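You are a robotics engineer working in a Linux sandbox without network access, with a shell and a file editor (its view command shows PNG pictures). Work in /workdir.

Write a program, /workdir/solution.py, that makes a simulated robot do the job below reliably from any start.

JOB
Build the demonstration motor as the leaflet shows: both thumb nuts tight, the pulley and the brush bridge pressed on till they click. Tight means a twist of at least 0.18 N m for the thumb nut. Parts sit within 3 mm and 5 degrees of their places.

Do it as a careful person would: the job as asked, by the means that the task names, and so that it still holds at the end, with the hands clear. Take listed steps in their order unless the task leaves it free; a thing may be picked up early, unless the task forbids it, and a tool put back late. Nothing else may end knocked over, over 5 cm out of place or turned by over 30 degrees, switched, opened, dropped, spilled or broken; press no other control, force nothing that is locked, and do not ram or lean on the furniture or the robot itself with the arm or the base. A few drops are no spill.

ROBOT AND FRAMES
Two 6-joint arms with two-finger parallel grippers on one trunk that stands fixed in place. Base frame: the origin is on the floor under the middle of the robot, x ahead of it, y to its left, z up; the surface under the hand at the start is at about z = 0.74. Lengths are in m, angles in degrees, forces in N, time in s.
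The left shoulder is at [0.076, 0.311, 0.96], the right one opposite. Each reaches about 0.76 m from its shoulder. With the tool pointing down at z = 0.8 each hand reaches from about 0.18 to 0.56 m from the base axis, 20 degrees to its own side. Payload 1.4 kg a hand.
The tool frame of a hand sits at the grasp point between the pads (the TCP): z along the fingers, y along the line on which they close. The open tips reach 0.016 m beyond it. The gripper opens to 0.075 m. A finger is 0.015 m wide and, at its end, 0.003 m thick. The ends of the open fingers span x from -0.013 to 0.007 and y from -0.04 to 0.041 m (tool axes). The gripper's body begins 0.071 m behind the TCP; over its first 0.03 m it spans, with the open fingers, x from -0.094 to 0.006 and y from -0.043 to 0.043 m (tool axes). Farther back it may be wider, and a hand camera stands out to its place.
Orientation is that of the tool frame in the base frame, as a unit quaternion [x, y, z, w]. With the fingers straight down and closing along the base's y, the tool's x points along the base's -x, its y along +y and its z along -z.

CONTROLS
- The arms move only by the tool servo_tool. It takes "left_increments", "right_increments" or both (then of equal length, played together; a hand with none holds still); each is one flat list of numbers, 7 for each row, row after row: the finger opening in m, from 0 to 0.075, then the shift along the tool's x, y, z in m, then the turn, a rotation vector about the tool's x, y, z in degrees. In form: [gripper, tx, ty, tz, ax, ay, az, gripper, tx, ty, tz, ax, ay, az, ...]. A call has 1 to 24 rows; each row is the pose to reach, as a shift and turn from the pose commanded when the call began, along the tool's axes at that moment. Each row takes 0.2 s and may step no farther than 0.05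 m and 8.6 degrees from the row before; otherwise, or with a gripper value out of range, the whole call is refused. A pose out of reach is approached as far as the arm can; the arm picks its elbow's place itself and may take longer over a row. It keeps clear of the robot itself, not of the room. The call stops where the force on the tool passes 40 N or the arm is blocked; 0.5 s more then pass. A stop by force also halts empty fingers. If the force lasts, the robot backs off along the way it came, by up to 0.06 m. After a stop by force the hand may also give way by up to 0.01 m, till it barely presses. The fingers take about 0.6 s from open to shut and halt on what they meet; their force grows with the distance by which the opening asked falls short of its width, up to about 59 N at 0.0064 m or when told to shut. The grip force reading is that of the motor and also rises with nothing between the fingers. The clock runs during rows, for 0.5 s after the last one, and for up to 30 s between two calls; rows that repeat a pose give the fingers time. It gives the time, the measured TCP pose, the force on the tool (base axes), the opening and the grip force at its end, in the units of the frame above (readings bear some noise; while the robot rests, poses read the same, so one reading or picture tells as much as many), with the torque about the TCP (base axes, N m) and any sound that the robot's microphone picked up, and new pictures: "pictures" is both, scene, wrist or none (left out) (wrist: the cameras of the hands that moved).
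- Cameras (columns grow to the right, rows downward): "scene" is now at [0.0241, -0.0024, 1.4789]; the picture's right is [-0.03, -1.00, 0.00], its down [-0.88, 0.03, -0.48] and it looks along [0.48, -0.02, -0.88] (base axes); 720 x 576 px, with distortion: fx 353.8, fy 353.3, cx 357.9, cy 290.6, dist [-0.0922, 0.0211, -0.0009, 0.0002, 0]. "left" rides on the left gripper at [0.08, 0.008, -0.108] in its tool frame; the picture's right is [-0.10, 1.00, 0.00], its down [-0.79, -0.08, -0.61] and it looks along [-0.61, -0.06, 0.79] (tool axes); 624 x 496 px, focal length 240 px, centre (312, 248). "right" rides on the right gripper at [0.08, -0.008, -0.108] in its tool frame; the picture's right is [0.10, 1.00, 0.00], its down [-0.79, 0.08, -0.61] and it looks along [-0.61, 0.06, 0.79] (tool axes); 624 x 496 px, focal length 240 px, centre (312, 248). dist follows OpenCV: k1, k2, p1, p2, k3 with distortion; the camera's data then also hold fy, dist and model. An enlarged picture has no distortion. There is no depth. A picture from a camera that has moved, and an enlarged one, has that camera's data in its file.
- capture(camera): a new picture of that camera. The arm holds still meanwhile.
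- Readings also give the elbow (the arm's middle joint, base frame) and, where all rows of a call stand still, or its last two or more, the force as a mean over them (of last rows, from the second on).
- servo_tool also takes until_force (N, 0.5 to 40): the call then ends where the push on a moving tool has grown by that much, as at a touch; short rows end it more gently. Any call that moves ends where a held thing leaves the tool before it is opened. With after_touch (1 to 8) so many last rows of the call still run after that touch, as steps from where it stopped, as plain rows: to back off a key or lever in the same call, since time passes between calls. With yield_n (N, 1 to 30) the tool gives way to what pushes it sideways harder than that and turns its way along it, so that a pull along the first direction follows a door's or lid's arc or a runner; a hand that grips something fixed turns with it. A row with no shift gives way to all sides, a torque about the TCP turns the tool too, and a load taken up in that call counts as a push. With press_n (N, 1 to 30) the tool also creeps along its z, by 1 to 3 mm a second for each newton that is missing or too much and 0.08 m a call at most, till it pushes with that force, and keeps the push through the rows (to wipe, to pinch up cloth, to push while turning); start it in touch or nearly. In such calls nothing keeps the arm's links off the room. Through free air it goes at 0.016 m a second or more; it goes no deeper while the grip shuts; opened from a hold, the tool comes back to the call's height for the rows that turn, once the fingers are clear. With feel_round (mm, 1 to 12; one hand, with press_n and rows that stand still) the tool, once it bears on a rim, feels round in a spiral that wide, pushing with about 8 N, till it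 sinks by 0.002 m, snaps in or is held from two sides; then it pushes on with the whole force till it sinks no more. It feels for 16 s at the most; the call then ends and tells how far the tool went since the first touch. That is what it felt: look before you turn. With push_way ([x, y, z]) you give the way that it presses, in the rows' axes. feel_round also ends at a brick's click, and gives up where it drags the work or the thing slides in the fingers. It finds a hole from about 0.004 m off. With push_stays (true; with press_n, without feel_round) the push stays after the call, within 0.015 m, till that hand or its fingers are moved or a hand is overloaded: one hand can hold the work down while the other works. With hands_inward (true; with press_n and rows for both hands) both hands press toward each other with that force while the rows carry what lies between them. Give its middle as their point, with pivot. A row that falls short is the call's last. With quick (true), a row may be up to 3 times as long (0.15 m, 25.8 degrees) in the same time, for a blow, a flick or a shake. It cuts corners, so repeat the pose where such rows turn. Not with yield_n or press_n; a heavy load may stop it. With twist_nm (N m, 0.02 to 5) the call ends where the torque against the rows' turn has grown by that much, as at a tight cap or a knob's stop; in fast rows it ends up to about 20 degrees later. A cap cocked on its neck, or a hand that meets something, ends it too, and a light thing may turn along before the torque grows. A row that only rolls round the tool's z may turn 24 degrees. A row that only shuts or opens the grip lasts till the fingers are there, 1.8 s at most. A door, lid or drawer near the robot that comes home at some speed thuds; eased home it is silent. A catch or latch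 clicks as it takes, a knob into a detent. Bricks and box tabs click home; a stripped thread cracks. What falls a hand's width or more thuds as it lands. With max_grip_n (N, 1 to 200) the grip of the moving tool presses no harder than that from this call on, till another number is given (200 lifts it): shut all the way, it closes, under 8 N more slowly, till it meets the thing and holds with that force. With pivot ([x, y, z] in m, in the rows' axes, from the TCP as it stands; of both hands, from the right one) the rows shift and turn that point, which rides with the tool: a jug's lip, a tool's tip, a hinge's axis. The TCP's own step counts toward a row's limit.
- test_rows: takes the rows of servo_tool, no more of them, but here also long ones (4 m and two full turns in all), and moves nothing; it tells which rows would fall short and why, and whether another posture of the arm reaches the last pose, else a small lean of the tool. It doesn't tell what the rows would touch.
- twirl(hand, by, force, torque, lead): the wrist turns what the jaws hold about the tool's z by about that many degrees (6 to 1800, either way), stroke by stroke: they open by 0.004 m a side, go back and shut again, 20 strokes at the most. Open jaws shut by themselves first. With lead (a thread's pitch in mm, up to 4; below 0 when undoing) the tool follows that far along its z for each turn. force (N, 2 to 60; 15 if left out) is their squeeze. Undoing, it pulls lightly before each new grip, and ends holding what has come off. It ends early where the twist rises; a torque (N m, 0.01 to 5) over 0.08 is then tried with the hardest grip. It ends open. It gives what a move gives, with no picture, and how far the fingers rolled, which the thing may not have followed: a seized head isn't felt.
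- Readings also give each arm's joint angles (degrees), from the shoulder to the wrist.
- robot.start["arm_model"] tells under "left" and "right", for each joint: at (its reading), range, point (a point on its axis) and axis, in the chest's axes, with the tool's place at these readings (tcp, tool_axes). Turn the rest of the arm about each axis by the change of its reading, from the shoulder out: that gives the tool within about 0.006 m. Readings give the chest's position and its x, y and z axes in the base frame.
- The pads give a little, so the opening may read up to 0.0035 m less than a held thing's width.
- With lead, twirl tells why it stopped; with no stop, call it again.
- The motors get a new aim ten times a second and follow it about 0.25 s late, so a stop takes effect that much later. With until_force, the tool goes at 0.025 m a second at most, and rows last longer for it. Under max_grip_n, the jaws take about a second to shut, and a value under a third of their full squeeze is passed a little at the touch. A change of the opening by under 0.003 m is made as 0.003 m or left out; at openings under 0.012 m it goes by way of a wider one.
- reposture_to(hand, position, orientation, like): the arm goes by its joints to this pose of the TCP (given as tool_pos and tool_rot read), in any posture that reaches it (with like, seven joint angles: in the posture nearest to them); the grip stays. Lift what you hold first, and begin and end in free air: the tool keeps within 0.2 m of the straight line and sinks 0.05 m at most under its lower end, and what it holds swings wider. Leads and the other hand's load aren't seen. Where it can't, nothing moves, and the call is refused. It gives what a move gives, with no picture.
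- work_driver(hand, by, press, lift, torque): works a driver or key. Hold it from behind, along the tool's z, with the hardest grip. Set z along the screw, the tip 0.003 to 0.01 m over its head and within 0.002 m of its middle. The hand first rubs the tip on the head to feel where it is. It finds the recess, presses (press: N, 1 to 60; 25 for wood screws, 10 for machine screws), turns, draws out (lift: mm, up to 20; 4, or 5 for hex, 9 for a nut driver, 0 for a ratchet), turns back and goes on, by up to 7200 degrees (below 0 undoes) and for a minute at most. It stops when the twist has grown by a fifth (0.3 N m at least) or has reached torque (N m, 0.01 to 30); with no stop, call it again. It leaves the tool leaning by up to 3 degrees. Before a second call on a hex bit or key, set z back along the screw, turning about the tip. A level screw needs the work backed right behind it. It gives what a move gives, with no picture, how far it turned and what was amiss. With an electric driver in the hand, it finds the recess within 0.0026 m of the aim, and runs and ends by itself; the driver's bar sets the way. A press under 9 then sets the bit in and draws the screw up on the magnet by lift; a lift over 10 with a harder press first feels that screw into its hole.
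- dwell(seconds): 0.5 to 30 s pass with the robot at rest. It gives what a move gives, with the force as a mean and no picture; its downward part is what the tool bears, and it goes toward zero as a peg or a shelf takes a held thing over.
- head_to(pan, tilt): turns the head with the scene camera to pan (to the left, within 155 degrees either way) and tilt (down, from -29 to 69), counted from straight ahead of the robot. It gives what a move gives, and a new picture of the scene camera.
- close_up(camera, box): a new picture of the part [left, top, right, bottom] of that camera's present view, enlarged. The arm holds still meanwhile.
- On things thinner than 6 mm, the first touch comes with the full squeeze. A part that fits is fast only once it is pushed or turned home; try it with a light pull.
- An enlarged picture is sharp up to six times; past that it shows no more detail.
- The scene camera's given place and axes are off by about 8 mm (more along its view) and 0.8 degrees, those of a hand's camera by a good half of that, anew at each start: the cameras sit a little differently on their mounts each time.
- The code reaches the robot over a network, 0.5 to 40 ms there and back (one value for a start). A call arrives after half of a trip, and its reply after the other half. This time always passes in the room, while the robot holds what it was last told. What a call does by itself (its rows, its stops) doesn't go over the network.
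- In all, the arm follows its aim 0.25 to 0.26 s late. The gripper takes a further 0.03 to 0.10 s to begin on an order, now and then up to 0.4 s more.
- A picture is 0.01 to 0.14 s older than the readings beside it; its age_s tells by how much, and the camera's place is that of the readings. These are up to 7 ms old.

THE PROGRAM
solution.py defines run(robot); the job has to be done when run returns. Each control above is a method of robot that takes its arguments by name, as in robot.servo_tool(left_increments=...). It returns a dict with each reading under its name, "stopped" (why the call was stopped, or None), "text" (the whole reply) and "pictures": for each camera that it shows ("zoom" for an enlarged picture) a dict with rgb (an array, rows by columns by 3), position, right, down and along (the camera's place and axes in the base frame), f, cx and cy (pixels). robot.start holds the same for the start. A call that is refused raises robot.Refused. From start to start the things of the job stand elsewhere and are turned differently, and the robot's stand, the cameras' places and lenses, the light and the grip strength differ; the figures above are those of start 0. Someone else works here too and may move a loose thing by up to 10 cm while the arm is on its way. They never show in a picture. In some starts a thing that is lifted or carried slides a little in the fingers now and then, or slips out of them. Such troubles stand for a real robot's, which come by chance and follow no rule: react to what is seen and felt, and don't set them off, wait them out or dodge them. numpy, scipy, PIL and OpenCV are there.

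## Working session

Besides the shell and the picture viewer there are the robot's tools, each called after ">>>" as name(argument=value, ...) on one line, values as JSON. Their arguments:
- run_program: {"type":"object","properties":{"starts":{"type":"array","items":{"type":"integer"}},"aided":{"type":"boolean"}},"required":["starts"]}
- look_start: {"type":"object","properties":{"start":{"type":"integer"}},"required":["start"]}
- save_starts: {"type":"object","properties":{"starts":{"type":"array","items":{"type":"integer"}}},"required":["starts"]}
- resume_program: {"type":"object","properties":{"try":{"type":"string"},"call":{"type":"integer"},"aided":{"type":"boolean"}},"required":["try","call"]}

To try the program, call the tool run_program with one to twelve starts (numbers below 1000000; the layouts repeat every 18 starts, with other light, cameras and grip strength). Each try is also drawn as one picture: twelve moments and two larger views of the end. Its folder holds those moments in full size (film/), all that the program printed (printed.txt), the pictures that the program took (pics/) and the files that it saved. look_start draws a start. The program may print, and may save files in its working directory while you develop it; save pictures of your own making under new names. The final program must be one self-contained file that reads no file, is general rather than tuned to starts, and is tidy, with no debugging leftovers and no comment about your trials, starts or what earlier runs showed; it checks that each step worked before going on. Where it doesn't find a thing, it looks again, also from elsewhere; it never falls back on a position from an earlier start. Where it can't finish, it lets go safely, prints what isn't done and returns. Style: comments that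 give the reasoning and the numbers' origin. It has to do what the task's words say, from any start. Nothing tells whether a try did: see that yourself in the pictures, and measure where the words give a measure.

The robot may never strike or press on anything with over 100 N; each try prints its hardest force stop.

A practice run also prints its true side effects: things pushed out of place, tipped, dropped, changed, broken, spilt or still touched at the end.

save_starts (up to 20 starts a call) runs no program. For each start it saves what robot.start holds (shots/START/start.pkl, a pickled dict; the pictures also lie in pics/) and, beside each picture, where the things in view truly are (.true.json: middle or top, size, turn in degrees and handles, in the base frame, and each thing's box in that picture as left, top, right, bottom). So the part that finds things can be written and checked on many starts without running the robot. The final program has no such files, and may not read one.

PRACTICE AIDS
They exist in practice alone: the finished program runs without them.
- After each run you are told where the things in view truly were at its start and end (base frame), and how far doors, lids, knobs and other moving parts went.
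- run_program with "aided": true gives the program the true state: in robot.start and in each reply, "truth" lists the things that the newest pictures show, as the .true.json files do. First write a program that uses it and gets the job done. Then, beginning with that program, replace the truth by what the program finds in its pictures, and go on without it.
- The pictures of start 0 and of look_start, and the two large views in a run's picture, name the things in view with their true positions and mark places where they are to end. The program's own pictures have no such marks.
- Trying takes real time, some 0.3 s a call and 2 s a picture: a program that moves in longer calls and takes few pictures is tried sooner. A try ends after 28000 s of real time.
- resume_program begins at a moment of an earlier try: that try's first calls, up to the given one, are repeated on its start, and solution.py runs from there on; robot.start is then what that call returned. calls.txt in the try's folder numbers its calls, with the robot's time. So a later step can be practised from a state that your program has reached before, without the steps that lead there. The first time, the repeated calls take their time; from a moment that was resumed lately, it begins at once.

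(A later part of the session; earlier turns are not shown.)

```bash
cd /workdir && sed -n 2400,2776p solution.py
```

```text
            if not self.holds(0.011):
                return
            self.arm.grip(self.WIDE)
        raise Trouble('the %s doesn\'t come undone' % self.seat.name)

    def run_down(self):
        """Spins the nut down in a light grip, which slips before it can do harm."""
        for stroke in range(2 + int(2700 / np.ptp(self.yaws))):
            self.take_hold(12)
            stopped = self.turn(self.yaws[1:], 1.0 * (stroke < 2), twist_nm=0.08)
            self.go_back()
            if stopped:
                return

    def draw_tight(self, torque):
        """Turns on in the hardest grip till three readings of the twist average this torque (N m).
        Each step is so short that even a nut that stood fast would get only 0.12 N m more.
        Returns over how many degrees the twist rose, or None if it didn't get so far."""
        arm, twists, began = self.arm, [0, 0, 0], None
        self.take_hold(200)
        aim = self.yaw()
        while len(twists) < 45 and aim > self.yaws[-1] and (len(twists) < 15 or max(twists[-6:]) > 0.08):
            aim -= math.degrees(np.clip(torque + 0.12 - max(arm.torque[2], np.mean(twists[-2:])), 0, 0.4) / STIFF[5])
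            arm.follow([self.joints(aim)])
            twists.append(arm.torque[2])
            if began is None and twists[-1] > 0.12:
                began = self.yaw()
            if np.mean(twists[-3:]) > torque and min(twists[-3:]) > torque - 0.05:
                return began - self.yaw()
        return None

    def tighten(self, torque):
        """Returns whether the nut got tight. Down on its bar, its twist rises over 13 degrees or more.
        A more sudden stop may be a fingertip against the bar: it must come again with the hand higher."""
        gradual = 10
        for _ in range(4 + int(150 / np.ptp(self.yaws))):
            self.run_down()
            rise = self.draw_tight(torque)
            tight = rise is not None and rise > gradual
            if rise is not None and not tight:
                self.tool, gradual = pose(0.002 * UP) @ self.tool, -np.inf
            self.go_back()
            if tight:
                return True
        return False


# ---------------------------------------------------------------- building the motor

TIGHT = 0.32            # N m as read: the 0.18 that is asked, and 0.14 that the joints' friction may add to the reading
SQUEEZE_OPEN = 0.056    # post and pulley span 40 mm when it is home, and up to 48 mm before
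TRIES = 7               # for each step
PATIENCE = 4800         # s after which nothing is tried again: three times what the job takes


class Builder(Mover):
    def fit_part(self, seat):
        """One step of the leaflet; after a trouble it goes on from where the part has got to."""
        part = next((part for part in self.world.parts if part.seat is seat), None) or self.mount(seat)
        if seat.kind is NUT and not part.fastened:
            self.tighten(part)
        if seat.kind is PULLEY and not part.fastened:
            self.squeeze(part)
        if seat.kind is BRIDGE and not part.fastened:
            self.unseat(part, seat.T)
        self.confirm(part)

    def mount(self, seat):
        """Takes a part to its seat, by way of other grips if need be."""
        world = self.world
        for _ in range(9):
            parts = [part for part in world.parts if part.kind is seat.kind and not part.seat]
            if all(part.T is None for part in parts):
                self.sweep(parts[0])
            parts = [part for part in parts if part.on_base is not None] or [part for part in parts if part.T is not None]
            if seat.kind is NUT and parts[0].on_base is not None:
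                arm = self.unscrew(parts[0], seat)
                self.insert(arm, seat, Grip(arm.hold, arm.T, Wrench.WIDE, 0))
                return parts[0]
            plans = [plan for plan in (self.plan(part, seat, False) for part in parts) if plan and plan[0] < 3.3]
            for part in sorted(parts, key=lambda part: -part.T[2, 2]):
                plans = plans or [plan for plan in [self.plan(part, seat)] if plan]
            if not plans:
                self.make_way(parts[0], seat)
                continue
            _, moves = min(plans, key=lambda plan: plan[0])
            here, take, _, leave = moves[0]
            if self.leaning_on(here.part):
                self.put_aside(self.leaning_on(here.part))
            elif len(moves) > 1:
                self.shift(moves[0])
            elif self.pick(here.arm, here.part, take):
                self.insert(here.arm, seat, leave)
                return here.part
        raise Trouble('the %s can\'t be brought to its place' % seat.kind.name)

    def loose(self, but):
        return [part for part in self.world.parts if part is not but and part.T is not None and part.on_base is None]

    def leaning_on(self, part):
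        for other in self.loose(part) if lies_flat(part.kind, part.T, 10) else ():
            if other.kind is not ARMATURE and not lies_flat(other.kind, other.T, 10) and clearance(part.body, other.body) < 0.002:
                return other

    def make_way(self, part, seat):
        """No grip brings a part to its seat: moves a loose part that hinders, the base or the part itself."""
        place = seat.kind.shape, self.world.base.T @ seat.T
        others = sorted(self.loose(part),
                        key=lambda other: min(clearance(part.body, other.body, 0.2), 0.6 * clearance(place, other.body, 0.3)))
        for other in others[:4]:
            T, other.T = other.T, None
            plan, other.T = self.plan(part, seat), T
            if plan:
                return self.put_aside(other)
        if not any(self.seat_site(arm, part, seat).cheapest() for arm in self.arms):
            self.fetch_base()
        elif self.nudge(part):
            return
        elif others and clearance(part.body, others[0].body, 0.06) < 0.05:
            return self.put_aside(others[0])
        raise Trouble('no grip brings the %s to its place' % seat.kind.name)

    def insert(self, arm, seat, grip):
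        part, base, self.trying = arm.load, self.world.base.T, grip.T
        place = inv(base) @ grip.T @ inv(grip.hold.G)
        if part.kind is NUT:                            # it goes on with the wrist turned back for the first stroke
            wrench = Wrench(arm, seat, base, inv(arm.grasp))
            if len(wrench.yaws) < 3:
                raise Trouble('the nut lies badly in the fingers')
            place = seat.T @ rot('z', wrench.yaws[0])
        job, clicks = Insertion(self, arm, seat, place), part.kind in (PULLEY, BRIDGE)
        self.travel(arm, job.at(seat.clear))
        for _ in range(4):
            job.line_up()
            if self.start_nut(job, wrench) if part.kind is NUT else self.press_on(job) if clicks else job.lower():
                part.seat, part.on_base, part.fastened = seat, seat.T, clicks and arm.clicked
                self.release(arm, Wrench.WIDE if part.kind is NUT else grip.opening)
                part.fastened &= arm.clicked            # unless it was heard to pop off again
                return self.world.move_base(self.world.base.T)
            job.back_off()
        raise Trouble('the %s won\'t go in' % seat.name)

    def press_on(self, job):
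        job.arm.clicked = False
        if not job.feed(job.seat.entry - 0.005):
            return False
        job.feed(0.002, 3)
        if job.beside() > 0.0045 and not job.arm.clicked:
            return False
        job.press(18 if job.seat.kind is PULLEY else 22)
        return True

    def squeezes(self, part):
        """Ways to put one finger on the pulley's face and the other behind its post, clear of the
        armature and of the nut: each a merit, an arm and its pose in the base's frame."""
        base, spots = self.world.base.T, ((-0.013, 0.046), (-0.006, 0.058))
        for (y, z), yaw, tilt, arm in itertools.product(spots, (90, 270), range(-45, 46, 15), self.arms):
            G = fingertips_at((0.0805, y, z), yaw, tilt)
            spare = min(arm.spare(base @ G), arm.spare(shifted(base @ G, 0.04 * UP)))
            if spare > 3:
                room = self.room(arm, base @ G, SQUEEZE_OPEN, far=0.004) + self.room(arm, base @ G, 0.041, [part], far=0.0005)
                yield min(spare, 15) + 3000 * room - 6 * self.troubles_at(base @ G), arm, G

    def squeeze(self, part):
        """Presses the pulley home between the fingers, which can't slide the base. Askew it may stick,
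        so there are three tries. If none gives a click, it has to go on the other way round."""
        for _ in range(3):
            _, arm, G = max(self.squeezes(part), key=lambda option: option[0])
            self.trying = self.world.base.T @ G
            self.park(*(other for other in self.arms if other is not arm))
            arm.grip(SQUEEZE_OPEN)
            self.travel(arm, shifted(self.trying, 0.04 * UP))
            G, arm.clicked = self.base_seen(arm, part.middle) @ G, False
            arm.approach(G, UP, 0.025, 0.015, 0.007, 0)
            if gap(arm.T, G)[0] > 0.005:
                raise Trouble('the fingers met something beside the pulley')
            there = True
            for force in (10, 22, 32, 45):              # a light first touch lets it slide in square
                if there and not arm.clicked:
                    there = arm.grip(0.0, force) > 0.033    # the post alone is 18 mm thick
            arm.grip(SQUEEZE_OPEN)
            part.fastened = arm.clicked
            self.rise(arm)
            if part.fastened:
                return
            if not there:
                self.unseat(part, None)
            self.shunned.append(G)
        self.unseat(part, part.seat.T @ twins(PULLEY)[2])

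    def start_nut(self, job, wrench):
        """Sets the nut on its stud and gives it a first turn; a light pull tells if the thread has caught."""
        arm = job.arm
        if not job.feed(job.seat.entry - 0.001, 7, job.seat.entry + 0.0005) or job.beside() > 0.004:
            return False
        arm.move(job.at(job.left() - 0.003), 0.03)
        wrench.base, wrench.tool = job.base, pose(job.left() * UP) @ inv(arm.grasp)
        wrench.turn(wrench.yaws[1:], 3.0, twist_nm=0.15)
        if wrench.holds(0.006):
            return True
        wrench.tool = pose(0.015 * UP) @ wrench.tool
        arm.move(wrench.at(wrench.yaw()))
        wrench.turn(wrench.yaws[::-1])
        return False

    def wrench_on(self, part, seat):
        """Brings a hand's open fingers down round a nut on its stud."""
        wrench = max((Wrench(arm, seat, self.world.base.T) for arm in self.arms),
                     key=lambda w: len(w.yaws) + 4 * (w.arm is self.nearest(part)))
        if len(wrench.yaws) < 3:
            raise Trouble('no hand can turn the %s' % seat.name)
        arm, start = wrench.arm, wrench.yaws[0]
        self.park(*(other for other in self.arms if other is not arm))
        if arm.opening != Wrench.WIDE:
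            arm.grip(Wrench.WIDE)
        self.travel(arm, shifted(wrench.at(start), 0.035 * UP))
        wrench.base, found = self.examine(arm, part, seat)
        if found.support < 0.45:
            self.unseat(part, None)
        arm.approach(wrench.at(start), UP, 0.02, 0.008, 0)
        return wrench

    def tighten(self, part):
        wrench = self.wrench_on(part, part.seat)
        part.fastened = wrench.tighten(TIGHT)
        self.rise(wrench.arm)
        if not part.fastened:
            raise Trouble('the %s doesn\'t get tight' % part.seat.name)

    def unscrew(self, part, seat):
        """Takes a nut that has jammed on its stud off again, to start it anew. Returns the arm that holds it."""
        wrench = self.wrench_on(part, seat)
        wrench.undo()
        arm = wrench.arm
        arm.grasp = inv(wrench.tool) @ pose((seat.entry - 0.001) * UP)
        arm.load, arm.hold, part.held, part.on_base = part, Hold(inv(arm.grasp), arm.width, 0, 0), True, None
        self.lift(arm, 0.025 * UP)
        self.inspect(arm, 0.003)
        return arm

    def nearest(self, part):
        return min(self.arms, key=lambda arm: np.linalg.norm(arm.T[:3, 3] - part.middle))

    def examine(self, arm, part, seat, *also):
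        """The base's pose and the fit of a part in or near its seat, as this arm's camera sees them."""
        kind, world = part.kind, self.world
        base = self.base_seen(arm, part.middle)
        view = arm.look(part.middle, kind.radius + 0.015, arm.white)
        others = [(shape, base @ inv(world.base.T) @ T) for shape, T in world.bodies([part])] + [(arm.shape(camera=False), arm.T)]
        found = Fit(None, -1)
        for i, place in enumerate([*also] + [shifted(seat.T, seat.out * out) for out in (0, 0.004, 0.009)]):
            if found.support < 0.8 or i <= len(also):
                new = world.fit_on_base(kind, base @ place, view, others)
                found = new if new.support > found.support + 0.04 else found
        return base, found

    def vantages(self, part):
        """Arms and poses from which to look at a part on the base, each from another side."""
        P, others, chosen = apply(part.T, part.kind.shape.filling), self.world.bodies([part]), []
        for distance in (0.19, 0.23, 0.27):
            options = [(arm, self.viewpoint(arm, part.middle, distance, yaw, tilt))
                       for arm in self.arms for tilt in (10, -15) for yaw in range(0, 360, 30)]
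            options = [(arm, T) for arm, T in options if arm.reaches(T, 5) and self.room(arm, T) > 0.02]
            costs = [hidden((T @ arm.mount)[:3, 3], P, others).mean() + 0.3 * gap(arm.T, T)[0] for arm, T in options]
            for arm, T in (options[i] for i in np.argsort(costs)):
                if len(chosen) < 2 and all(gap(T, S)[1] > 50 for S in chosen):
                    chosen.append(T)
                    yield arm, T

    def confirm(self, part):
        """Measures how a part sits, and looks from other sides before it believes bad news. The
        limits keep within the job's 3 mm and 5 degrees; the bars need the armature quite home."""
        kind, seat, arm, bad, enough = part.kind, part.seat, self.nearest(part), [], 0.55
        proud, tilted = (0.001, 1.5) if kind is ARMATURE else (0.0022, 4)
        views = [(arm, None)] * int(np.linalg.norm(arm.T[:3, 3] - part.middle) < 0.13)
        for arm, T in itertools.chain(views, self.vantages(part)):
            if T is not None:
                self.park(*(other for other in self.arms if other is not arm))
                self.travel(arm, T)
            base, found = self.examine(arm, part, seat, *bad)
            if found.support > enough:
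                sits = aligned(kind, inv(base) @ found.T, seat.T)
                off = apply(sits, kind.middle) - apply(seat.T, kind.middle)
                if off @ seat.out < proud and np.linalg.norm(off) < 0.0035 and gap(sits, seat.T)[1] < tilted:
                    return
                if not part.fastened:                   # a poorer fit doesn't overrule this one
                    enough = max(enough, found.support - 0.07)
                if not part.fastened or found.support > GOOD_FIT:
                    bad = [sits]
        if bad or not part.fastened:                    # only a good fit overrules a click or a tight twist
            self.unseat(part, bad[0] if bad else None)

    def unseat(self, part, on_base):
        part.seat, part.on_base, part.T, part.fastened = None, on_base, None, False
        self.world.move_base(self.world.base.T)
        part.top = UP if on_base is None else part.T[:3, 2]
        raise Trouble('the %s doesn\'t sit in its place' % part.kind.name)

    # ---- the whole job

    def prepare(self):
        self.first_look()
        for arm in self.arms:
            self.calibrate(arm, 4)
            self.park(arm)

    def let_go(self):
        """Sets down whatever is held, and draws the empty hands up."""
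        for arm in self.arms:
            if arm.load and arm.width < arm.hold.width - 0.006:
                arm.lose_load()
            if arm.load:
                arm.load.T = arm.T @ arm.grasp
                if self.room(arm, arm.T) < 0.015:
                    self.lift(arm, self.way_off(arm.load))
                self.put_back(arm)
            elif arm.T[2, 3] < 0.9:
                arm.follow([arm.q])
                if arm.opening == 0:
                    arm.grip(min(OPEN, arm.width + 0.012))
                self.rise(arm, 0.06)

    def persist(self, step, *args):
        """Does a step. Whatever goes wrong in it, the remedy is the same: free the hands, look afresh
        and go on from there, with another grip if there is one."""
        for attempt in range(1, TRIES + 1):
            try:
                if attempt > 1:
                    self.let_go()
                    if step != self.prepare:
                        self.look_again()
                return step(*args)
            except Exception as trouble:
                if attempt == TRIES or max(arm.reply['time_s'] for arm in self.arms) > PATIENCE:
                    raise Trouble(trouble) from trouble
                print('Trying again:', trouble)
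                if self.trying is not None:
                    self.shunned.append(self.trying)
                self.trying = None

    def build(self, to_do):
        """Works through the leaflet's steps, and strikes each off the list once it has been seen done."""
        self.persist(self.prepare)
        self.persist(self.fetch_base)
        # The magnets alone stand loose, so they are checked once more at the end.
        for seat in SEATS + [seat for seat in SEATS if seat.kind in (RED, BLUE)]:
            self.shunned = []
            to_do.add(seat)
            self.persist(self.fit_part, seat)
            to_do.remove(seat)

    def withdraw(self):
        """Frees the hands and draws them clear. A load for which no place is found is lowered where it
        is, till something bears it."""
        for last_resort in (False, False, True, True):
            try:
                for arm in self.arms:
                    if arm.load and last_resort:
                        self.touch_down(arm, arm.T, 60)
                        self.release(arm, min(OPEN, arm.width + 0.012))
                self.let_go()
                return self.park()
            except Exception as trouble:
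                print('While drawing the hands clear:', trouble)


def run(robot):
    builder, to_do = Builder(robot), set(SEATS)
    try:
        builder.build(to_do)
    except Trouble as trouble:
        print('Giving up:', trouble)
    builder.withdraw()
    if to_do:
        print('Not done:', ', '.join(seat.name for seat in SEATS if seat in to_do))
    else:
        print('The motor is built.')
```

>>> run_program(starts=[94,95,101,87,70,89,90,92,96,98,99,100], aided=false)

```text
start 94: the program ran to its end; ended at 1166 s after 824 calls; force stops 0; side effects: none; picture: runs/045_start94/film.png
truly, at the start (base frame, m): motor base middle [0.443, -0.008, 0.785], turned 167.0 degrees; bearing post middle [0.463, 0.153, 0.773], turned -97.0 degrees; bearing bar middle [0.554, 0.348, 0.751], turned -151.0 degrees; bearing post middle [0.38, 0.148, 0.773], turned -41.0 degrees; bearing bar middle [0.456, 0.311, 0.752], turned -71.0 degrees; armature middle [0.321, -0.326, 0.776], turned 11.0 degrees; red magnet middle [0.456, -0.204, 0.781], turned 145.0 degrees; blue magnet middle [0.58, -0.347, 0.75], turned -100.0 degrees; thumb nut middle [0.286, 0.157, 0.747], turned -146.0 degrees; thumb nut middle [0.291, 0.254, 0.75], turned 149.0 degrees; pulley middle [0.428, -0.418, 0.753], turned -65.0 degrees; brush bridge middle [0.402, -0.311, 0.754], turned 91.0 degrees; bearing board middle [0.43, 0.245, 0.743], turned -90.0 degrees; armature board middle [0.39, -0.313, 0.759], turned -79.0 degrees
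truly, at the end (base frame, m): motor base middle [0.422, -0.032, 0.785], turned 138.0 degrees; bearing post middle [0.37, 0.015, 0.785], turned -42.0 degrees; bearing bar middle [0.475, -0.079, 0.818], turned 138.0 degrees; bearing post middle [0.475, -0.079, 0.785], turned -42.0 degrees; bearing bar middle [0.37, 0.014, 0.818], turned 138.0 degrees; armature middle [0.418, -0.028, 0.808], turned -131.0 degrees; red magnet middle [0.437, 0.002, 0.793], turned 138.0 degrees; blue magnet middle [0.389, -0.051, 0.793], turned -42.0 degrees; thumb nut middle [0.464, -0.091, 0.831], turned 9.0 degrees; thumb nut middle [0.359, 0.002, 0.831], turned -172.0 degrees; pulley middle [0.354, 0.03, 0.808], turned 48.0 degrees; brush bridge middle [0.453, -0.06, 0.798], turned -42.0 degrees; armature board middle [0.39, -0.313, 0.759], turned -79.0 degrees; bearing board middle [0.43, 0.245, 0.743], turned -90.0 degrees
The motor is built.

start 95: the program ran to its end; ended at 1500 s after 1101 calls; force stops 0; side effects: none; picture: runs/045_start95/film.png
truly, at the start (base frame, m): motor base middle [0.399, 0.042, 0.785], turned -10.0 degrees; bearing post middle [0.308, 0.311, 0.773], turned 116.0 degrees; bearing bar middle [0.376, 0.406, 0.752], turned -170.0 degrees; bearing post middle [0.481, 0.316, 0.773], turned -88.0 degrees; bearing bar middle [0.254, 0.388, 0.751], turned 108.0 degrees; armature middle [0.298, -0.214, 0.776], turned 8.0 degrees; red magnet middle [0.379, -0.362, 0.75], turned 27.0 degrees; blue magnet middle [0.447, -0.187, 0.781], turned -3.0 degrees; thumb nut middle [0.507, 0.44, 0.751], turned 33.0 degrees; thumb nut middle [0.274, 0.257, 0.753], turned 89.0 degrees; pulley middle [0.244, -0.287, 0.753], turned -157.0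 degrees; brush bridge middle [0.492, -0.254, 0.754], turned -21.0 degrees; bearing board middle [0.395, 0.322, 0.743], turned -84.0 degrees; armature board middle [0.367, -0.205, 0.759], turned -83.0 degrees; motor leaflet middle [0.708, 0.089, 0.873], turned -79.0 degrees
truly, at the end (base frame, m): motor base middle [0.37, 0.029, 0.785], turned -9.0 degrees; bearing post middle [0.3, 0.04, 0.785], turned -9.0 degrees; bearing bar middle [0.301, 0.04, 0.818], turned 171.0 degrees; bearing post middle [0.44, 0.017, 0.785], turned -9.0 degrees; bearing bar middle [0.44, 0.018, 0.818], turned -9.0 degrees; armature middle [0.377, 0.027, 0.808], turned -99.0 degrees; red magnet middle [0.376, -0.008, 0.793], turned 171.0 degrees; blue magnet middle [0.387, 0.063, 0.793], turned -9.0 degrees; thumb nut middle [0.442, 0.034, 0.831], turned 157.0 degrees; thumb nut middle [0.304, 0.056, 0.831], turned 55.0 degrees; pulley middle [0.462, 0.013, 0.808], turned 81.0 degrees; brush bridge middle [0.33, 0.036, 0.798], turned 172.0 degrees; bearing board middle [0.395, 0.322, 0.743], turned -84.0 degrees; armature board middle [0.367, -0.205, 0.759], turned -83.0 degrees
Trying again: the left arm was stopped: stopped in row 8 (left hand): the held thing left the tool; the commanded pose is now the measured one
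Trying again: the left arm was stopped: stopped in row 6 (left hand): the held thing left the tool; the commanded pose is now the measured one
Trying again: the right arm was stopped: stopped in row 6 (right hand): the held thing left the tool; the commanded pose is now the measured one
Trying again: the right arm was stopped: stopped in row 7 (right hand): the held thing left the tool; the commanded pose is now the measured one
The motor is built.

start 101: the program ran to its end; ended at 1154 s after 847 calls; force stops 0; side effects: none; picture: runs/045_start101/film.png
truly, at the start (base frame, m): motor base middle [0.433, 0.061, 0.785], turned 5.0 degrees; bearing post middle [0.462, 0.369, 0.773], turned 103.0 degrees; bearing bar middle [0.538, 0.22, 0.752], turned 69.0 degrees; bearing post middle [0.548, 0.305, 0.773], turned -39.0 degrees; bearing bar middle [0.453, 0.203, 0.752], turned -159.0 degrees; armature middle [0.36, -0.259, 0.776], turned 1.0 degrees; red magnet middle [0.407, -0.414, 0.753], turned 133.0 degrees; blue magnet middle [0.489, -0.295, 0.781], turned 82.0 degrees; thumb nut middle [0.426, 0.303, 0.753], turned 99.0 degrees; thumb nut middle [0.463, 0.407, 0.748], turned 26.0 degrees; pulley middle [0.288, -0.151, 0.751], turned 123.0 degrees; brush bridge middle [0.563, -0.314, 0.754], turned 0.0 degrees; armature board middle [0.43, -0.26, 0.759], turned -90.0 degrees; bearing board middle [0.445, 0.293, 0.743], turned -80.0 degrees
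truly, at the end (base frame, m): motor base middle [0.359, 0.007, 0.785], turned 6.0 degrees; bearing post middle [0.29, 0.0, 0.785], turned 6.0 degrees; bearing bar middle [0.29, 0.0, 0.818], turned 6.0 degrees; bearing post middle [0.428, 0.015, 0.785], turned 6.0 degrees; bearing bar middle [0.429, 0.015, 0.818], turned -175.0 degrees; armature middle [0.366, 0.008, 0.808], turned 97.0 degrees; red magnet middle [0.375, -0.027, 0.793], turned 6.0 degrees; blue magnet middle [0.368, 0.044, 0.793], turned -175.0 degrees; thumb nut middle [0.288, 0.016, 0.831], turned 145.0 degrees; thumb nut middle [0.427, 0.03, 0.831], turned 27.0 degrees; pulley middle [0.452, 0.017, 0.808], turned -84.0 degrees; brush bridge middle [0.319, 0.003, 0.798], turned -174.0 degrees; armature board middle [0.43, -0.26, 0.759], turned -90.0 degrees; bearing board middle [0.445, 0.293, 0.743], turned -80.0 degrees
The motor is built.

start 87: the program ran to its end; ended at 1143 s after 784 calls; force stops 0; side effects: none; picture: runs/045_start87/film.png
truly, at the start (base frame, m): motor base middle [0.409, 0.076, 0.785], turned -40.0 degrees; bearing post middle [0.343, 0.335, 0.773], turned 178.0 degrees; bearing bar middle [0.479, 0.436, 0.752], turned -116.0 degrees; bearing post middle [0.357, 0.224, 0.76], turned -96.0 degrees; bearing bar middle [0.286, 0.364, 0.75], turned -24.0 degrees; armature middle [0.371, -0.267, 0.776], turned 10.0 degrees; red magnet middle [0.552, -0.231, 0.781], turned -81.0 degrees; blue magnet middle [0.566, -0.099, 0.775], turned 108.0 degrees; thumb nut middle [0.473, 0.378, 0.753], turned 105.0 degrees; thumb nut middle [0.512, 0.284, 0.753], turned -34.0 degrees; pulley middle [0.3, -0.184, 0.753], turned 108.0 degrees; brush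 bridge middle [0.47, -0.187, 0.754], turned -83.0 degrees; bearing board middle [0.426, 0.345, 0.743], turned -93.0 degrees; armature board middle [0.44, -0.255, 0.759], turned -80.0 degrees
truly, at the end (base frame, m): motor base middle [0.364, 0.059, 0.785], turned -50.0 degrees; bearing post middle [0.319, 0.112, 0.785], turned 130.0 degrees; bearing bar middle [0.319, 0.112, 0.818], turned 130.0 degrees; bearing post middle [0.41, 0.005, 0.785], turned -49.0 degrees; bearing bar middle [0.41, 0.006, 0.818], turned 131.0 degrees; armature middle [0.369, 0.054, 0.808], turned 42.0 degrees; red magnet middle [0.344, 0.026, 0.793], turned -50.0 degrees; blue magnet middle [0.4, 0.073, 0.793], turned 130.0 degrees; thumb nut middle [0.331, 0.122, 0.831], turned 165.0 degrees; thumb nut middle [0.422, 0.016, 0.831], turned 44.0 degrees; pulley middle [0.425, -0.011, 0.808], turned 41.0 degrees; brush bridge middle [0.338, 0.09, 0.798], turned -50.0 degrees; bearing board middle [0.426, 0.345, 0.743], turned -93.0 degrees; armature board middle [0.44, -0.255, 0.759], turned -80.0 degrees
The motor is built.

start 70: the program ran to its end; ended at 1101 s after 777 calls; force stops 0; side effects: none; picture: runs/045_start70/film.png
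truly, at the start (base frame, m): motor base middle [0.528, -0.121, 0.785], turned 85.0 degrees; bearing post middle [0.45, 0.255, 0.773], turned -40.0 degrees; bearing bar middle [0.421, 0.089, 0.752], turned -28.0 degrees; bearing post middle [0.523, 0.071, 0.773], turned 125.0 degrees; bearing bar middle [0.473, 0.152, 0.752], turned 91.0 degrees; armature middle [0.372, -0.404, 0.776], turned -9.0 degrees; red magnet middle [0.473, -0.456, 0.781], turned 3.0 degrees; blue magnet middle [0.471, -0.529, 0.781], turned -77.0 degrees; thumb nut middle [0.613, 0.245, 0.747], turned 131.0 degrees; thumb nut middle [0.514, 0.211, 0.753], turned 125.0 degrees; pulley middle [0.475, -0.328, 0.753], turned 163.0 degrees; brush bridge middle [0.566, -0.41, 0.754], turned -71.0 degrees; armature board middle [0.44, -0.417, 0.759], turned -100.0 degrees; bearing board middle [0.453, 0.161, 0.743], turned -87.0 degrees
truly, at the end (base frame, m): motor base middle [0.4, -0.096, 0.785], turned 85.0 degrees; bearing post middle [0.406, -0.027, 0.785], turned -95.0 degrees; bearing bar middle [0.394, -0.166, 0.818], turned -95.0 degrees; bearing post middle [0.395, -0.166, 0.785], turned 85.0 degrees; bearing bar middle [0.405, -0.027, 0.818], turned 85.0 degrees; armature middle [0.401, -0.09, 0.808], turned 176.0 degrees; red magnet middle [0.437, -0.087, 0.793], turned 85.0 degrees; blue magnet middle [0.365, -0.082, 0.793], turned -95.0 degrees; thumb nut middle [0.378, -0.165, 0.831], turned -46.0 degrees; thumb nut middle [0.39, -0.025, 0.831], turned 107.0 degrees; pulley middle [0.408, -0.004, 0.808], turned 175.0 degrees; brush bridge middle [0.396, -0.137, 0.798], turned -95.0 degrees; armature board middle [0.44, -0.417, 0.759], turned -100.0 degrees
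The motor is built.

start 89: the program ran to its end; ended at 1376 s after 966 calls; force stops 0; side effects: none; picture: runs/045_start89/film.png
truly, at the start (base frame, m): motor base middle [0.495, -0.118, 0.785], turned -89.0 degrees; bearing post middle [0.314, 0.214, 0.773], turned 49.0 degrees; bearing bar middle [0.448, 0.244, 0.752], turned 159.0 degrees; bearing post middle [0.52, 0.163, 0.773], turned -115.0 degrees; bearing bar middle [0.419, 0.099, 0.752], turned -61.0 degrees; armature middle [0.36, -0.41, 0.776], turned 1.0 degrees; red magnet middle [0.374, -0.573, 0.75], turned 28.0 degrees; blue magnet middle [0.431, -0.505, 0.781], turned -2.0 degrees; thumb nut middle [0.321, 0.068, 0.753], turned -31.0 degrees; thumb nut middle [0.454, 0.146, 0.753], turned -76.0 degrees; pulley middle [0.294, -0.327, 0.752], turned 53.0 degrees; brush bridge middle [0.574, -0.339, 0.753], turned 0.0 degrees; armature board middle [0.43, -0.41, 0.759], turned -90.0 degrees; bearing board middle [0.404, 0.148, 0.743], turned -99.0 degrees
truly, at the end (base frame, m): motor base middle [0.288, -0.081, 0.785], turned -90.0 degrees; bearing post middle [0.288, -0.151, 0.785], turned -90.0 degrees; bearing bar middle [0.287, -0.151, 0.818], turned -90.0 degrees; bearing post middle [0.289, -0.011, 0.785], turned -90.0 degrees; bearing bar middle [0.289, -0.011, 0.818], turned -90.0 degrees; armature middle [0.288, -0.087, 0.808], turned 1.0 degrees; red magnet middle [0.251, -0.093, 0.793], turned 90.0 degrees; blue magnet middle [0.323, -0.093, 0.793], turned 90.0 degrees; thumb nut middle [0.304, -0.011, 0.831], turned -41.0 degrees; thumb nut middle [0.303, -0.151, 0.831], turned -56.0 degrees; pulley middle [0.288, -0.173, 0.808], turned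 180.0 degrees; brush bridge middle [0.288, -0.04, 0.798], turned -91.0 degrees; armature board middle [0.43, -0.41, 0.759], turned -90.0 degrees
Trying again: the bar is not where it was
Trying again: the left arm was stopped: stopped in row 7 (left hand): the held thing left the tool; the commanded pose is now the measured one
The motor is built.

start 90: the program ran to its end; ended at 1371 s after 1036 calls; force stops 0; side effects: none; picture: runs/045_start90/film.png
truly, at the start (base frame, m): motor base middle [0.413, -0.038, 0.785], turned 25.0 degrees; bearing post middle [0.325, 0.225, 0.773], turned 40.0 degrees; bearing bar middle [0.572, 0.262, 0.752], turned 141.0 degrees; bearing post middle [0.532, 0.169, 0.773], turned 141.0 degrees; bearing bar middle [0.453, 0.199, 0.752], turned -51.0 degrees; armature middle [0.327, -0.321, 0.776], turned 1.0 degrees; red magnet middle [0.403, -0.223, 0.781], turned -59.0 degrees; blue magnet middle [0.392, -0.351, 0.781], turned 8.0 degrees; thumb nut middle [0.457, 0.347, 0.753], turned 64.0 degrees; thumb nut middle [0.381, 0.19, 0.753], turned -25.0 degrees; pulley middle [0.566, -0.208, 0.747], turned 11.0 degrees; brush bridge middle [0.528, -0.424, 0.752], turned -51.0 degrees; armature board middle [0.397, -0.32, 0.759], turned -89.0 degrees; bearing board middle [0.443, 0.26, 0.743], turned -93.0 degrees; motor leaflet middle [0.759, -0.1, 0.873], turned -87.0 degrees
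truly, at the end (base frame, m): motor base middle [0.349, 0.0, 0.785], turned 6.0 degrees; bearing post middle [0.28, -0.007, 0.785], turned 6.0 degrees; bearing bar middle [0.419, 0.007, 0.818], turned -174.0 degrees; bearing post middle [0.419, 0.006, 0.785], turned -174.0 degrees; bearing bar middle [0.279, -0.007, 0.818], turned 5.0 degrees; armature middle [0.356, 0.0, 0.808], turned -84.0 degrees; red magnet middle [0.365, -0.034, 0.793], turned 6.0 degrees; blue magnet middle [0.357, 0.037, 0.793], turned -174.0 degrees; thumb nut middle [0.278, 0.009, 0.831], turned 117.0 degrees; thumb nut middle [0.417, 0.023, 0.831], turned 101.0 degrees; pulley middle [0.442, 0.008, 0.808], turned 96.0 degrees; brush bridge middle [0.308, -0.004, 0.798], turned -174.0 degrees; armature board middle [0.397, -0.32, 0.759], turned -89.0 degrees; bearing board middle [0.443, 0.26, 0.743], turned -93.0 degrees
Trying again: the bar doesn't sit in its place
Trying again: the bar doesn't sit in its place
Trying again: the blue magnet won't go in
The motor is built.

start 92: the program ran to its end; ended at 1660 s after 1210 calls; force stops 0; side effects: none; picture: runs/045_start92/film.png
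truly, at the start (base frame, m): motor base middle [0.473, -0.017, 0.785], turned -17.0 degrees; bearing post middle [0.56, 0.284, 0.773], turned 58.0 degrees; bearing bar middle [0.458, 0.203, 0.752], turned -114.0 degrees; bearing post middle [0.366, 0.276, 0.773], turned -13.0 degrees; bearing bar middle [0.418, 0.316, 0.75], turned -171.0 degrees; armature middle [0.427, -0.334, 0.776], turned 1.0 degrees; red magnet middle [0.318, -0.256, 0.75], turned 81.0 degrees; blue magnet middle [0.592, -0.292, 0.781], turned -150.0 degrees; thumb nut middle [0.58, 0.208, 0.753], turned 152.0 degrees; thumb nut middle [0.363, 0.216, 0.753], turned -155.0 degrees; pulley middle [0.494, -0.245, 0.753], turned -179.0 degrees; brush bridge middle [0.618, -0.352, 0.754], turned 27.0 degrees; bearing board middle [0.461, 0.202, 0.743], turned -92.0 degrees; armature board middle [0.497, -0.334, 0.759], turned -89.0 degrees
truly, at the end (base frame, m): motor base middle [0.411, -0.089, 0.785], turned -16.0 degrees; bearing post middle [0.479, -0.11, 0.785], turned 164.0 degrees; bearing bar middle [0.343, -0.07, 0.818], turned 163.0 degrees; bearing post middle [0.344, -0.07, 0.785], turned -16.0 degrees; bearing bar middle [0.479, -0.11, 0.818], turned 163.0 degrees; armature middle [0.418, -0.092, 0.808], turned 74.0 degrees; red magnet middle [0.412, -0.127, 0.793], turned 164.0 degrees; blue magnet middle [0.433, -0.058, 0.793], turned -16.0 degrees; thumb nut middle [0.483, -0.094, 0.831], turned 18.0 degrees; thumb nut middle [0.349, -0.054, 0.831], turned -166.0 degrees; pulley middle [0.5, -0.116, 0.808], turned 73.0 degrees; brush bridge middle [0.372, -0.078, 0.798], turned 164.0 degrees; armature board middle [0.497, -0.333, 0.759], turned -89.0 degrees; bearing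 board middle [0.461, 0.202, 0.743], turned -92.0 degrees
Trying again: the right arm was stopped: stopped in row 6 (right hand): the held thing left the tool; the commanded pose is now the measured one
Trying again: the right arm was stopped: stopped in row 21 (right hand): the held thing left the tool; the commanded pose is now the measured one
Trying again: the right arm was stopped: stopped in row 6 (right hand): the held thing left the tool; the commanded pose is now the measured one
Trying again: the right arm was stopped: stopped in row 24 (right hand): the held thing left the tool; the commanded pose is now the measured one
The motor is built.

start 96: the program ran to its end; ended at 1247 s after 871 calls; force stops 0; side effects: none; picture: runs/045_start96/film.png
truly, at the start (base frame, m): motor base middle [0.394, -0.083, 0.785], turned -16.0 degrees; bearing post middle [0.406, 0.183, 0.773], turned -145.0 degrees; bearing bar middle [0.427, 0.089, 0.751], turned 176.0 degrees; bearing post middle [0.529, 0.289, 0.773], turned 174.0 degrees; bearing bar middle [0.347, 0.281, 0.752], turned -101.0 degrees; armature middle [0.379, -0.339, 0.776], turned 2.0 degrees; red magnet middle [0.552, -0.35, 0.781], turned -35.0 degrees; blue magnet middle [0.583, -0.499, 0.75], turned -134.0 degrees; thumb nut middle [0.324, 0.182, 0.753], turned -86.0 degrees; thumb nut middle [0.29, 0.112, 0.751], turned -152.0 degrees; pulley middle [0.465, -0.267, 0.753], turned -13.0 degrees; brush bridge middle [0.312, -0.294, 0.753], turned -179.0 degrees; bearing board middle [0.424, 0.195, 0.743], turned -86.0 degrees; armature board middle [0.449, -0.338, 0.759], turned -89.0 degrees; motor leaflet middle [0.738, 0.027, 0.873], turned -106.0 degrees
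truly, at the end (base frame, m): motor base middle [0.349, 0.0, 0.785], turned -7.0 degrees; bearing post middle [0.418, -0.008, 0.785], turned 173.0 degrees; bearing bar middle [0.279, 0.008, 0.818], turned -7.0 degrees; bearing post middle [0.279, 0.009, 0.785], turned 173.0 degrees; bearing bar middle [0.418, -0.008, 0.818], turned -6.0 degrees; armature middle [0.355, -0.001, 0.808], turned -97.0 degrees; red magnet middle [0.356, -0.037, 0.793], turned -7.0 degrees; blue magnet middle [0.365, 0.035, 0.793], turned -7.0 degrees; thumb nut middle [0.281, 0.024, 0.831], turned 6.0 degrees; thumb nut middle [0.42, 0.008, 0.831], turned -121.0 degrees; pulley middle [0.441, -0.011, 0.808], turned -97.0 degrees; brush bridge middle [0.308, 0.005, 0.798], turned 173.0 degrees; armature board middle [0.449, -0.338, 0.759], turned -89.0 degrees; bearing board middle [0.424, 0.195, 0.743], turned -86.0 degrees
The motor is built.

start 98: the program ran to its end; ended at 1177 s after 814 calls; force stops 0; side effects: none; picture: runs/045_start98/film.png
truly, at the start (base frame, m): motor base middle [0.484, -0.011, 0.785], turned 79.0 degrees; bearing post middle [0.541, 0.287, 0.773], turned 30.0 degrees; bearing bar middle [0.389, 0.254, 0.752], turned 175.0 degrees; bearing post middle [0.301, 0.159, 0.773], turned 176.0 degrees; bearing bar middle [0.551, 0.345, 0.752], turned -78.0 degrees; armature middle [0.356, -0.307, 0.776], turned 3.0 degrees; red magnet middle [0.532, -0.277, 0.781], turned -44.0 degrees; blue magnet middle [0.441, -0.15, 0.761], turned -10.0 degrees; thumb nut middle [0.401, 0.183, 0.753], turned -15.0 degrees; thumb nut middle [0.508, 0.227, 0.753], turned 20.0 degrees; pulley middle [0.287, -0.246, 0.752], turned -132.0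 degrees; brush bridge middle [0.415, -0.341, 0.754], turned 16.0 degrees; bearing board middle [0.427, 0.25, 0.743], turned -88.0 degrees; armature board middle [0.426, -0.303, 0.759], turned -87.0 degrees; motor leaflet middle [0.751, -0.11, 0.873], turned -83.0 degrees
truly, at the end (base frame, m): motor base middle [0.349, -0.011, 0.785], turned 79.0 degrees; bearing post middle [0.335, -0.079, 0.785], turned -102.0 degrees; bearing bar middle [0.363, 0.058, 0.818], turned 79.0 degrees; bearing post middle [0.363, 0.058, 0.785], turned 79.0 degrees; bearing bar middle [0.336, -0.079, 0.818], turned -101.0 degrees; armature middle [0.351, -0.004, 0.808], turned 169.0 degrees; red magnet middle [0.386, -0.006, 0.793], turned -101.0 degrees; blue magnet middle [0.316, 0.008, 0.793], turned 79.0 degrees; thumb nut middle [0.319, -0.076, 0.831], turned 145.0 degrees; thumb nut middle [0.347, 0.061, 0.831], turned 101.0 degrees; pulley middle [0.368, 0.08, 0.808], turned 170.0 degrees; brush bridge middle [0.341, -0.051, 0.798], turned -101.0 degrees; armature board middle [0.426, -0.303, 0.759], turned -87.0 degrees; bearing board middle [0.427, 0.25, 0.743], turned -88.0 degrees
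The motor is built.

start 99: the program ran to its end; ended at 1111 s after 790 calls; force stops 0; side effects: none; picture: runs/045_start99/film.png
truly, at the start (base frame, m): motor base middle [0.425, -0.047, 0.785], turned -79.0 degrees; bearing post middle [0.376, 0.334, 0.773], turned 82.0 degrees; bearing bar middle [0.44, 0.154, 0.752], turned -80.0 degrees; bearing post middle [0.509, 0.15, 0.773], turned -171.0 degrees; bearing bar middle [0.548, 0.324, 0.752], turned 143.0 degrees; armature middle [0.351, -0.332, 0.776], turned -3.0 degrees; red magnet middle [0.3, -0.249, 0.781], turned -111.0 degrees; blue magnet middle [0.528, -0.437, 0.781], turned -43.0 degrees; thumb nut middle [0.438, 0.339, 0.753], turned -77.0 degrees; thumb nut middle [0.486, 0.31, 0.753], turned -73.0 degrees; pulley middle [0.459, -0.403, 0.753], turned 27.0 degrees; brush bridge middle [0.439, -0.266, 0.754], turned 167.0 degrees; bearing board middle [0.43, 0.245, 0.743], turned -90.0 degrees; armature board middle [0.421, -0.337, 0.759], turned -94.0 degrees; motor leaflet middle [0.687, -0.027, 0.873], turned -92.0 degrees
truly, at the end (base frame, m): motor base middle [0.282, 0.001, 0.785], turned -89.0 degrees; bearing post middle [0.28, 0.071, 0.785], turned -89.0 degrees; bearing bar middle [0.281, 0.071, 0.818], turned -89.0 degrees; bearing post middle [0.284, -0.07, 0.785], turned 92.0 degrees; bearing bar middle [0.284, -0.07, 0.818], turned 91.0 degrees; armature middle [0.282, -0.005, 0.808], turned 2.0 degrees; red magnet middle [0.246, -0.012, 0.793], turned -88.0 degrees; blue magnet middle [0.318, -0.01, 0.793], turned 92.0 degrees; thumb nut middle [0.3, -0.069, 0.831], turned 20.0 degrees; thumb nut middle [0.297, 0.071, 0.831], turned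 -56.0 degrees; pulley middle [0.284, -0.091, 0.808], turned -179.0 degrees; brush bridge middle [0.281, 0.042, 0.798], turned -89.0 degrees; armature board middle [0.421, -0.337, 0.759], turned -94.0 degrees; bearing board middle [0.43, 0.245, 0.743], turned -90.0 degrees
The motor is built.

start 100: the program ran to its end; ended at 1142 s after 805 calls; force stops 0; side effects: none; picture: runs/045_start100/film.png
truly, at the start (base frame, m): motor base middle [0.462, -0.026, 0.785], turned -92.0 degrees; bearing post middle [0.432, 0.121, 0.759], turned -92.0 degrees; bearing bar middle [0.313, 0.258, 0.752], turned -45.0 degrees; bearing post middle [0.574, 0.325, 0.773], turned 13.0 degrees; bearing bar middle [0.518, 0.337, 0.752], turned -92.0 degrees; armature middle [0.33, -0.296, 0.776], turned 0.0 degrees; red magnet middle [0.384, -0.259, 0.781], turned -109.0 degrees; blue magnet middle [0.58, -0.354, 0.75], turned -77.0 degrees; thumb nut middle [0.292, 0.17, 0.747], turned -75.0 degrees; thumb nut middle [0.408, 0.281, 0.753], turned 41.0 degrees; pulley middle [0.488, -0.395, 0.753], turned -92.0 degrees; brush bridge middle [0.447, -0.302, 0.754], turned 176.0 degrees; bearing board middle [0.444, 0.247, 0.743], turned -92.0 degrees; armature board middle [0.4, -0.297, 0.759], turned -91.0 degrees
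truly, at the end (base frame, m): motor base middle [0.325, 0.009, 0.785], turned -92.0 degrees; bearing post middle [0.322, -0.061, 0.785], turned -93.0 degrees; bearing bar middle [0.322, -0.061, 0.818], turned -93.0 degrees; bearing post middle [0.328, 0.08, 0.785], turned -92.0 degrees; bearing bar middle [0.329, 0.08, 0.818], turned -93.0 degrees; armature middle [0.325, 0.003, 0.808], turned 178.0 degrees; red magnet middle [0.289, -0.001, 0.793], turned -92.0 degrees; blue magnet middle [0.361, -0.004, 0.793], turned -92.0 degrees; thumb nut middle [0.338, -0.061, 0.831], turned -120.0 degrees; thumb nut middle [0.344, 0.079, 0.831], turned 18.0 degrees; pulley middle [0.322, -0.083, 0.808], turned 178.0 degrees; brush bridge middle [0.327, 0.05, 0.798], turned -92.0 degrees; armature board middle [0.4, -0.297, 0.759], turned -91.0 degrees; bearing board middle [0.444, 0.247, 0.743], turned -92.0 degrees
Trying again: the bridge is not where it was
The motor is built.
```

```bash
cd /workdir && ls runs/045_start94 runs/045_start94/film | head -40; ls exp | head -80
```

```text
runs/045_start94:
calls.txt
film
film.png
pics
printed.txt
solution.py

runs/045_start94/film:
00_0s.png
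01_36s.png
02_74s.png
03_134s.png
04_188s.png
05_271s.png
06_384s.png
07_533s.png
08_694s.png
09_860s.png
10_1004s.png
11_1166s.png
an10.py
an11.py
an12.py
an13.py
an14.py
an3.py
an4.py
an5.pkl
an5.py
an6.py
an7.py
an8.pkl
an8.py
an9.py
an9b.py
c1.py
c2.py
c3.py
col.py
counter
det.py
dev.py
dr.py
e1.py
e10.py
e11.py
e2.py
e3.py
e4.py
e5.py
e6.py
e7.py
e8.py
e9.py
ed.py
final_044.py
full.py
g1.py
g2.py
g3.py
g4.py
g5.py
g6.py
g7.py
g8.py
h.py
k.py
lab.pkl
lab.py
lay.py
mont.py
plot.py
r43.py
r45.py
r79.py
r79b.py
r79c.py
r80.py
stat.py
strip.py
t1.py
t10.py
t2.py
t3.py
t4.py
t5.py
t6.py
t7.py
t8.py
t9.py
t_kin.py
x.py
```

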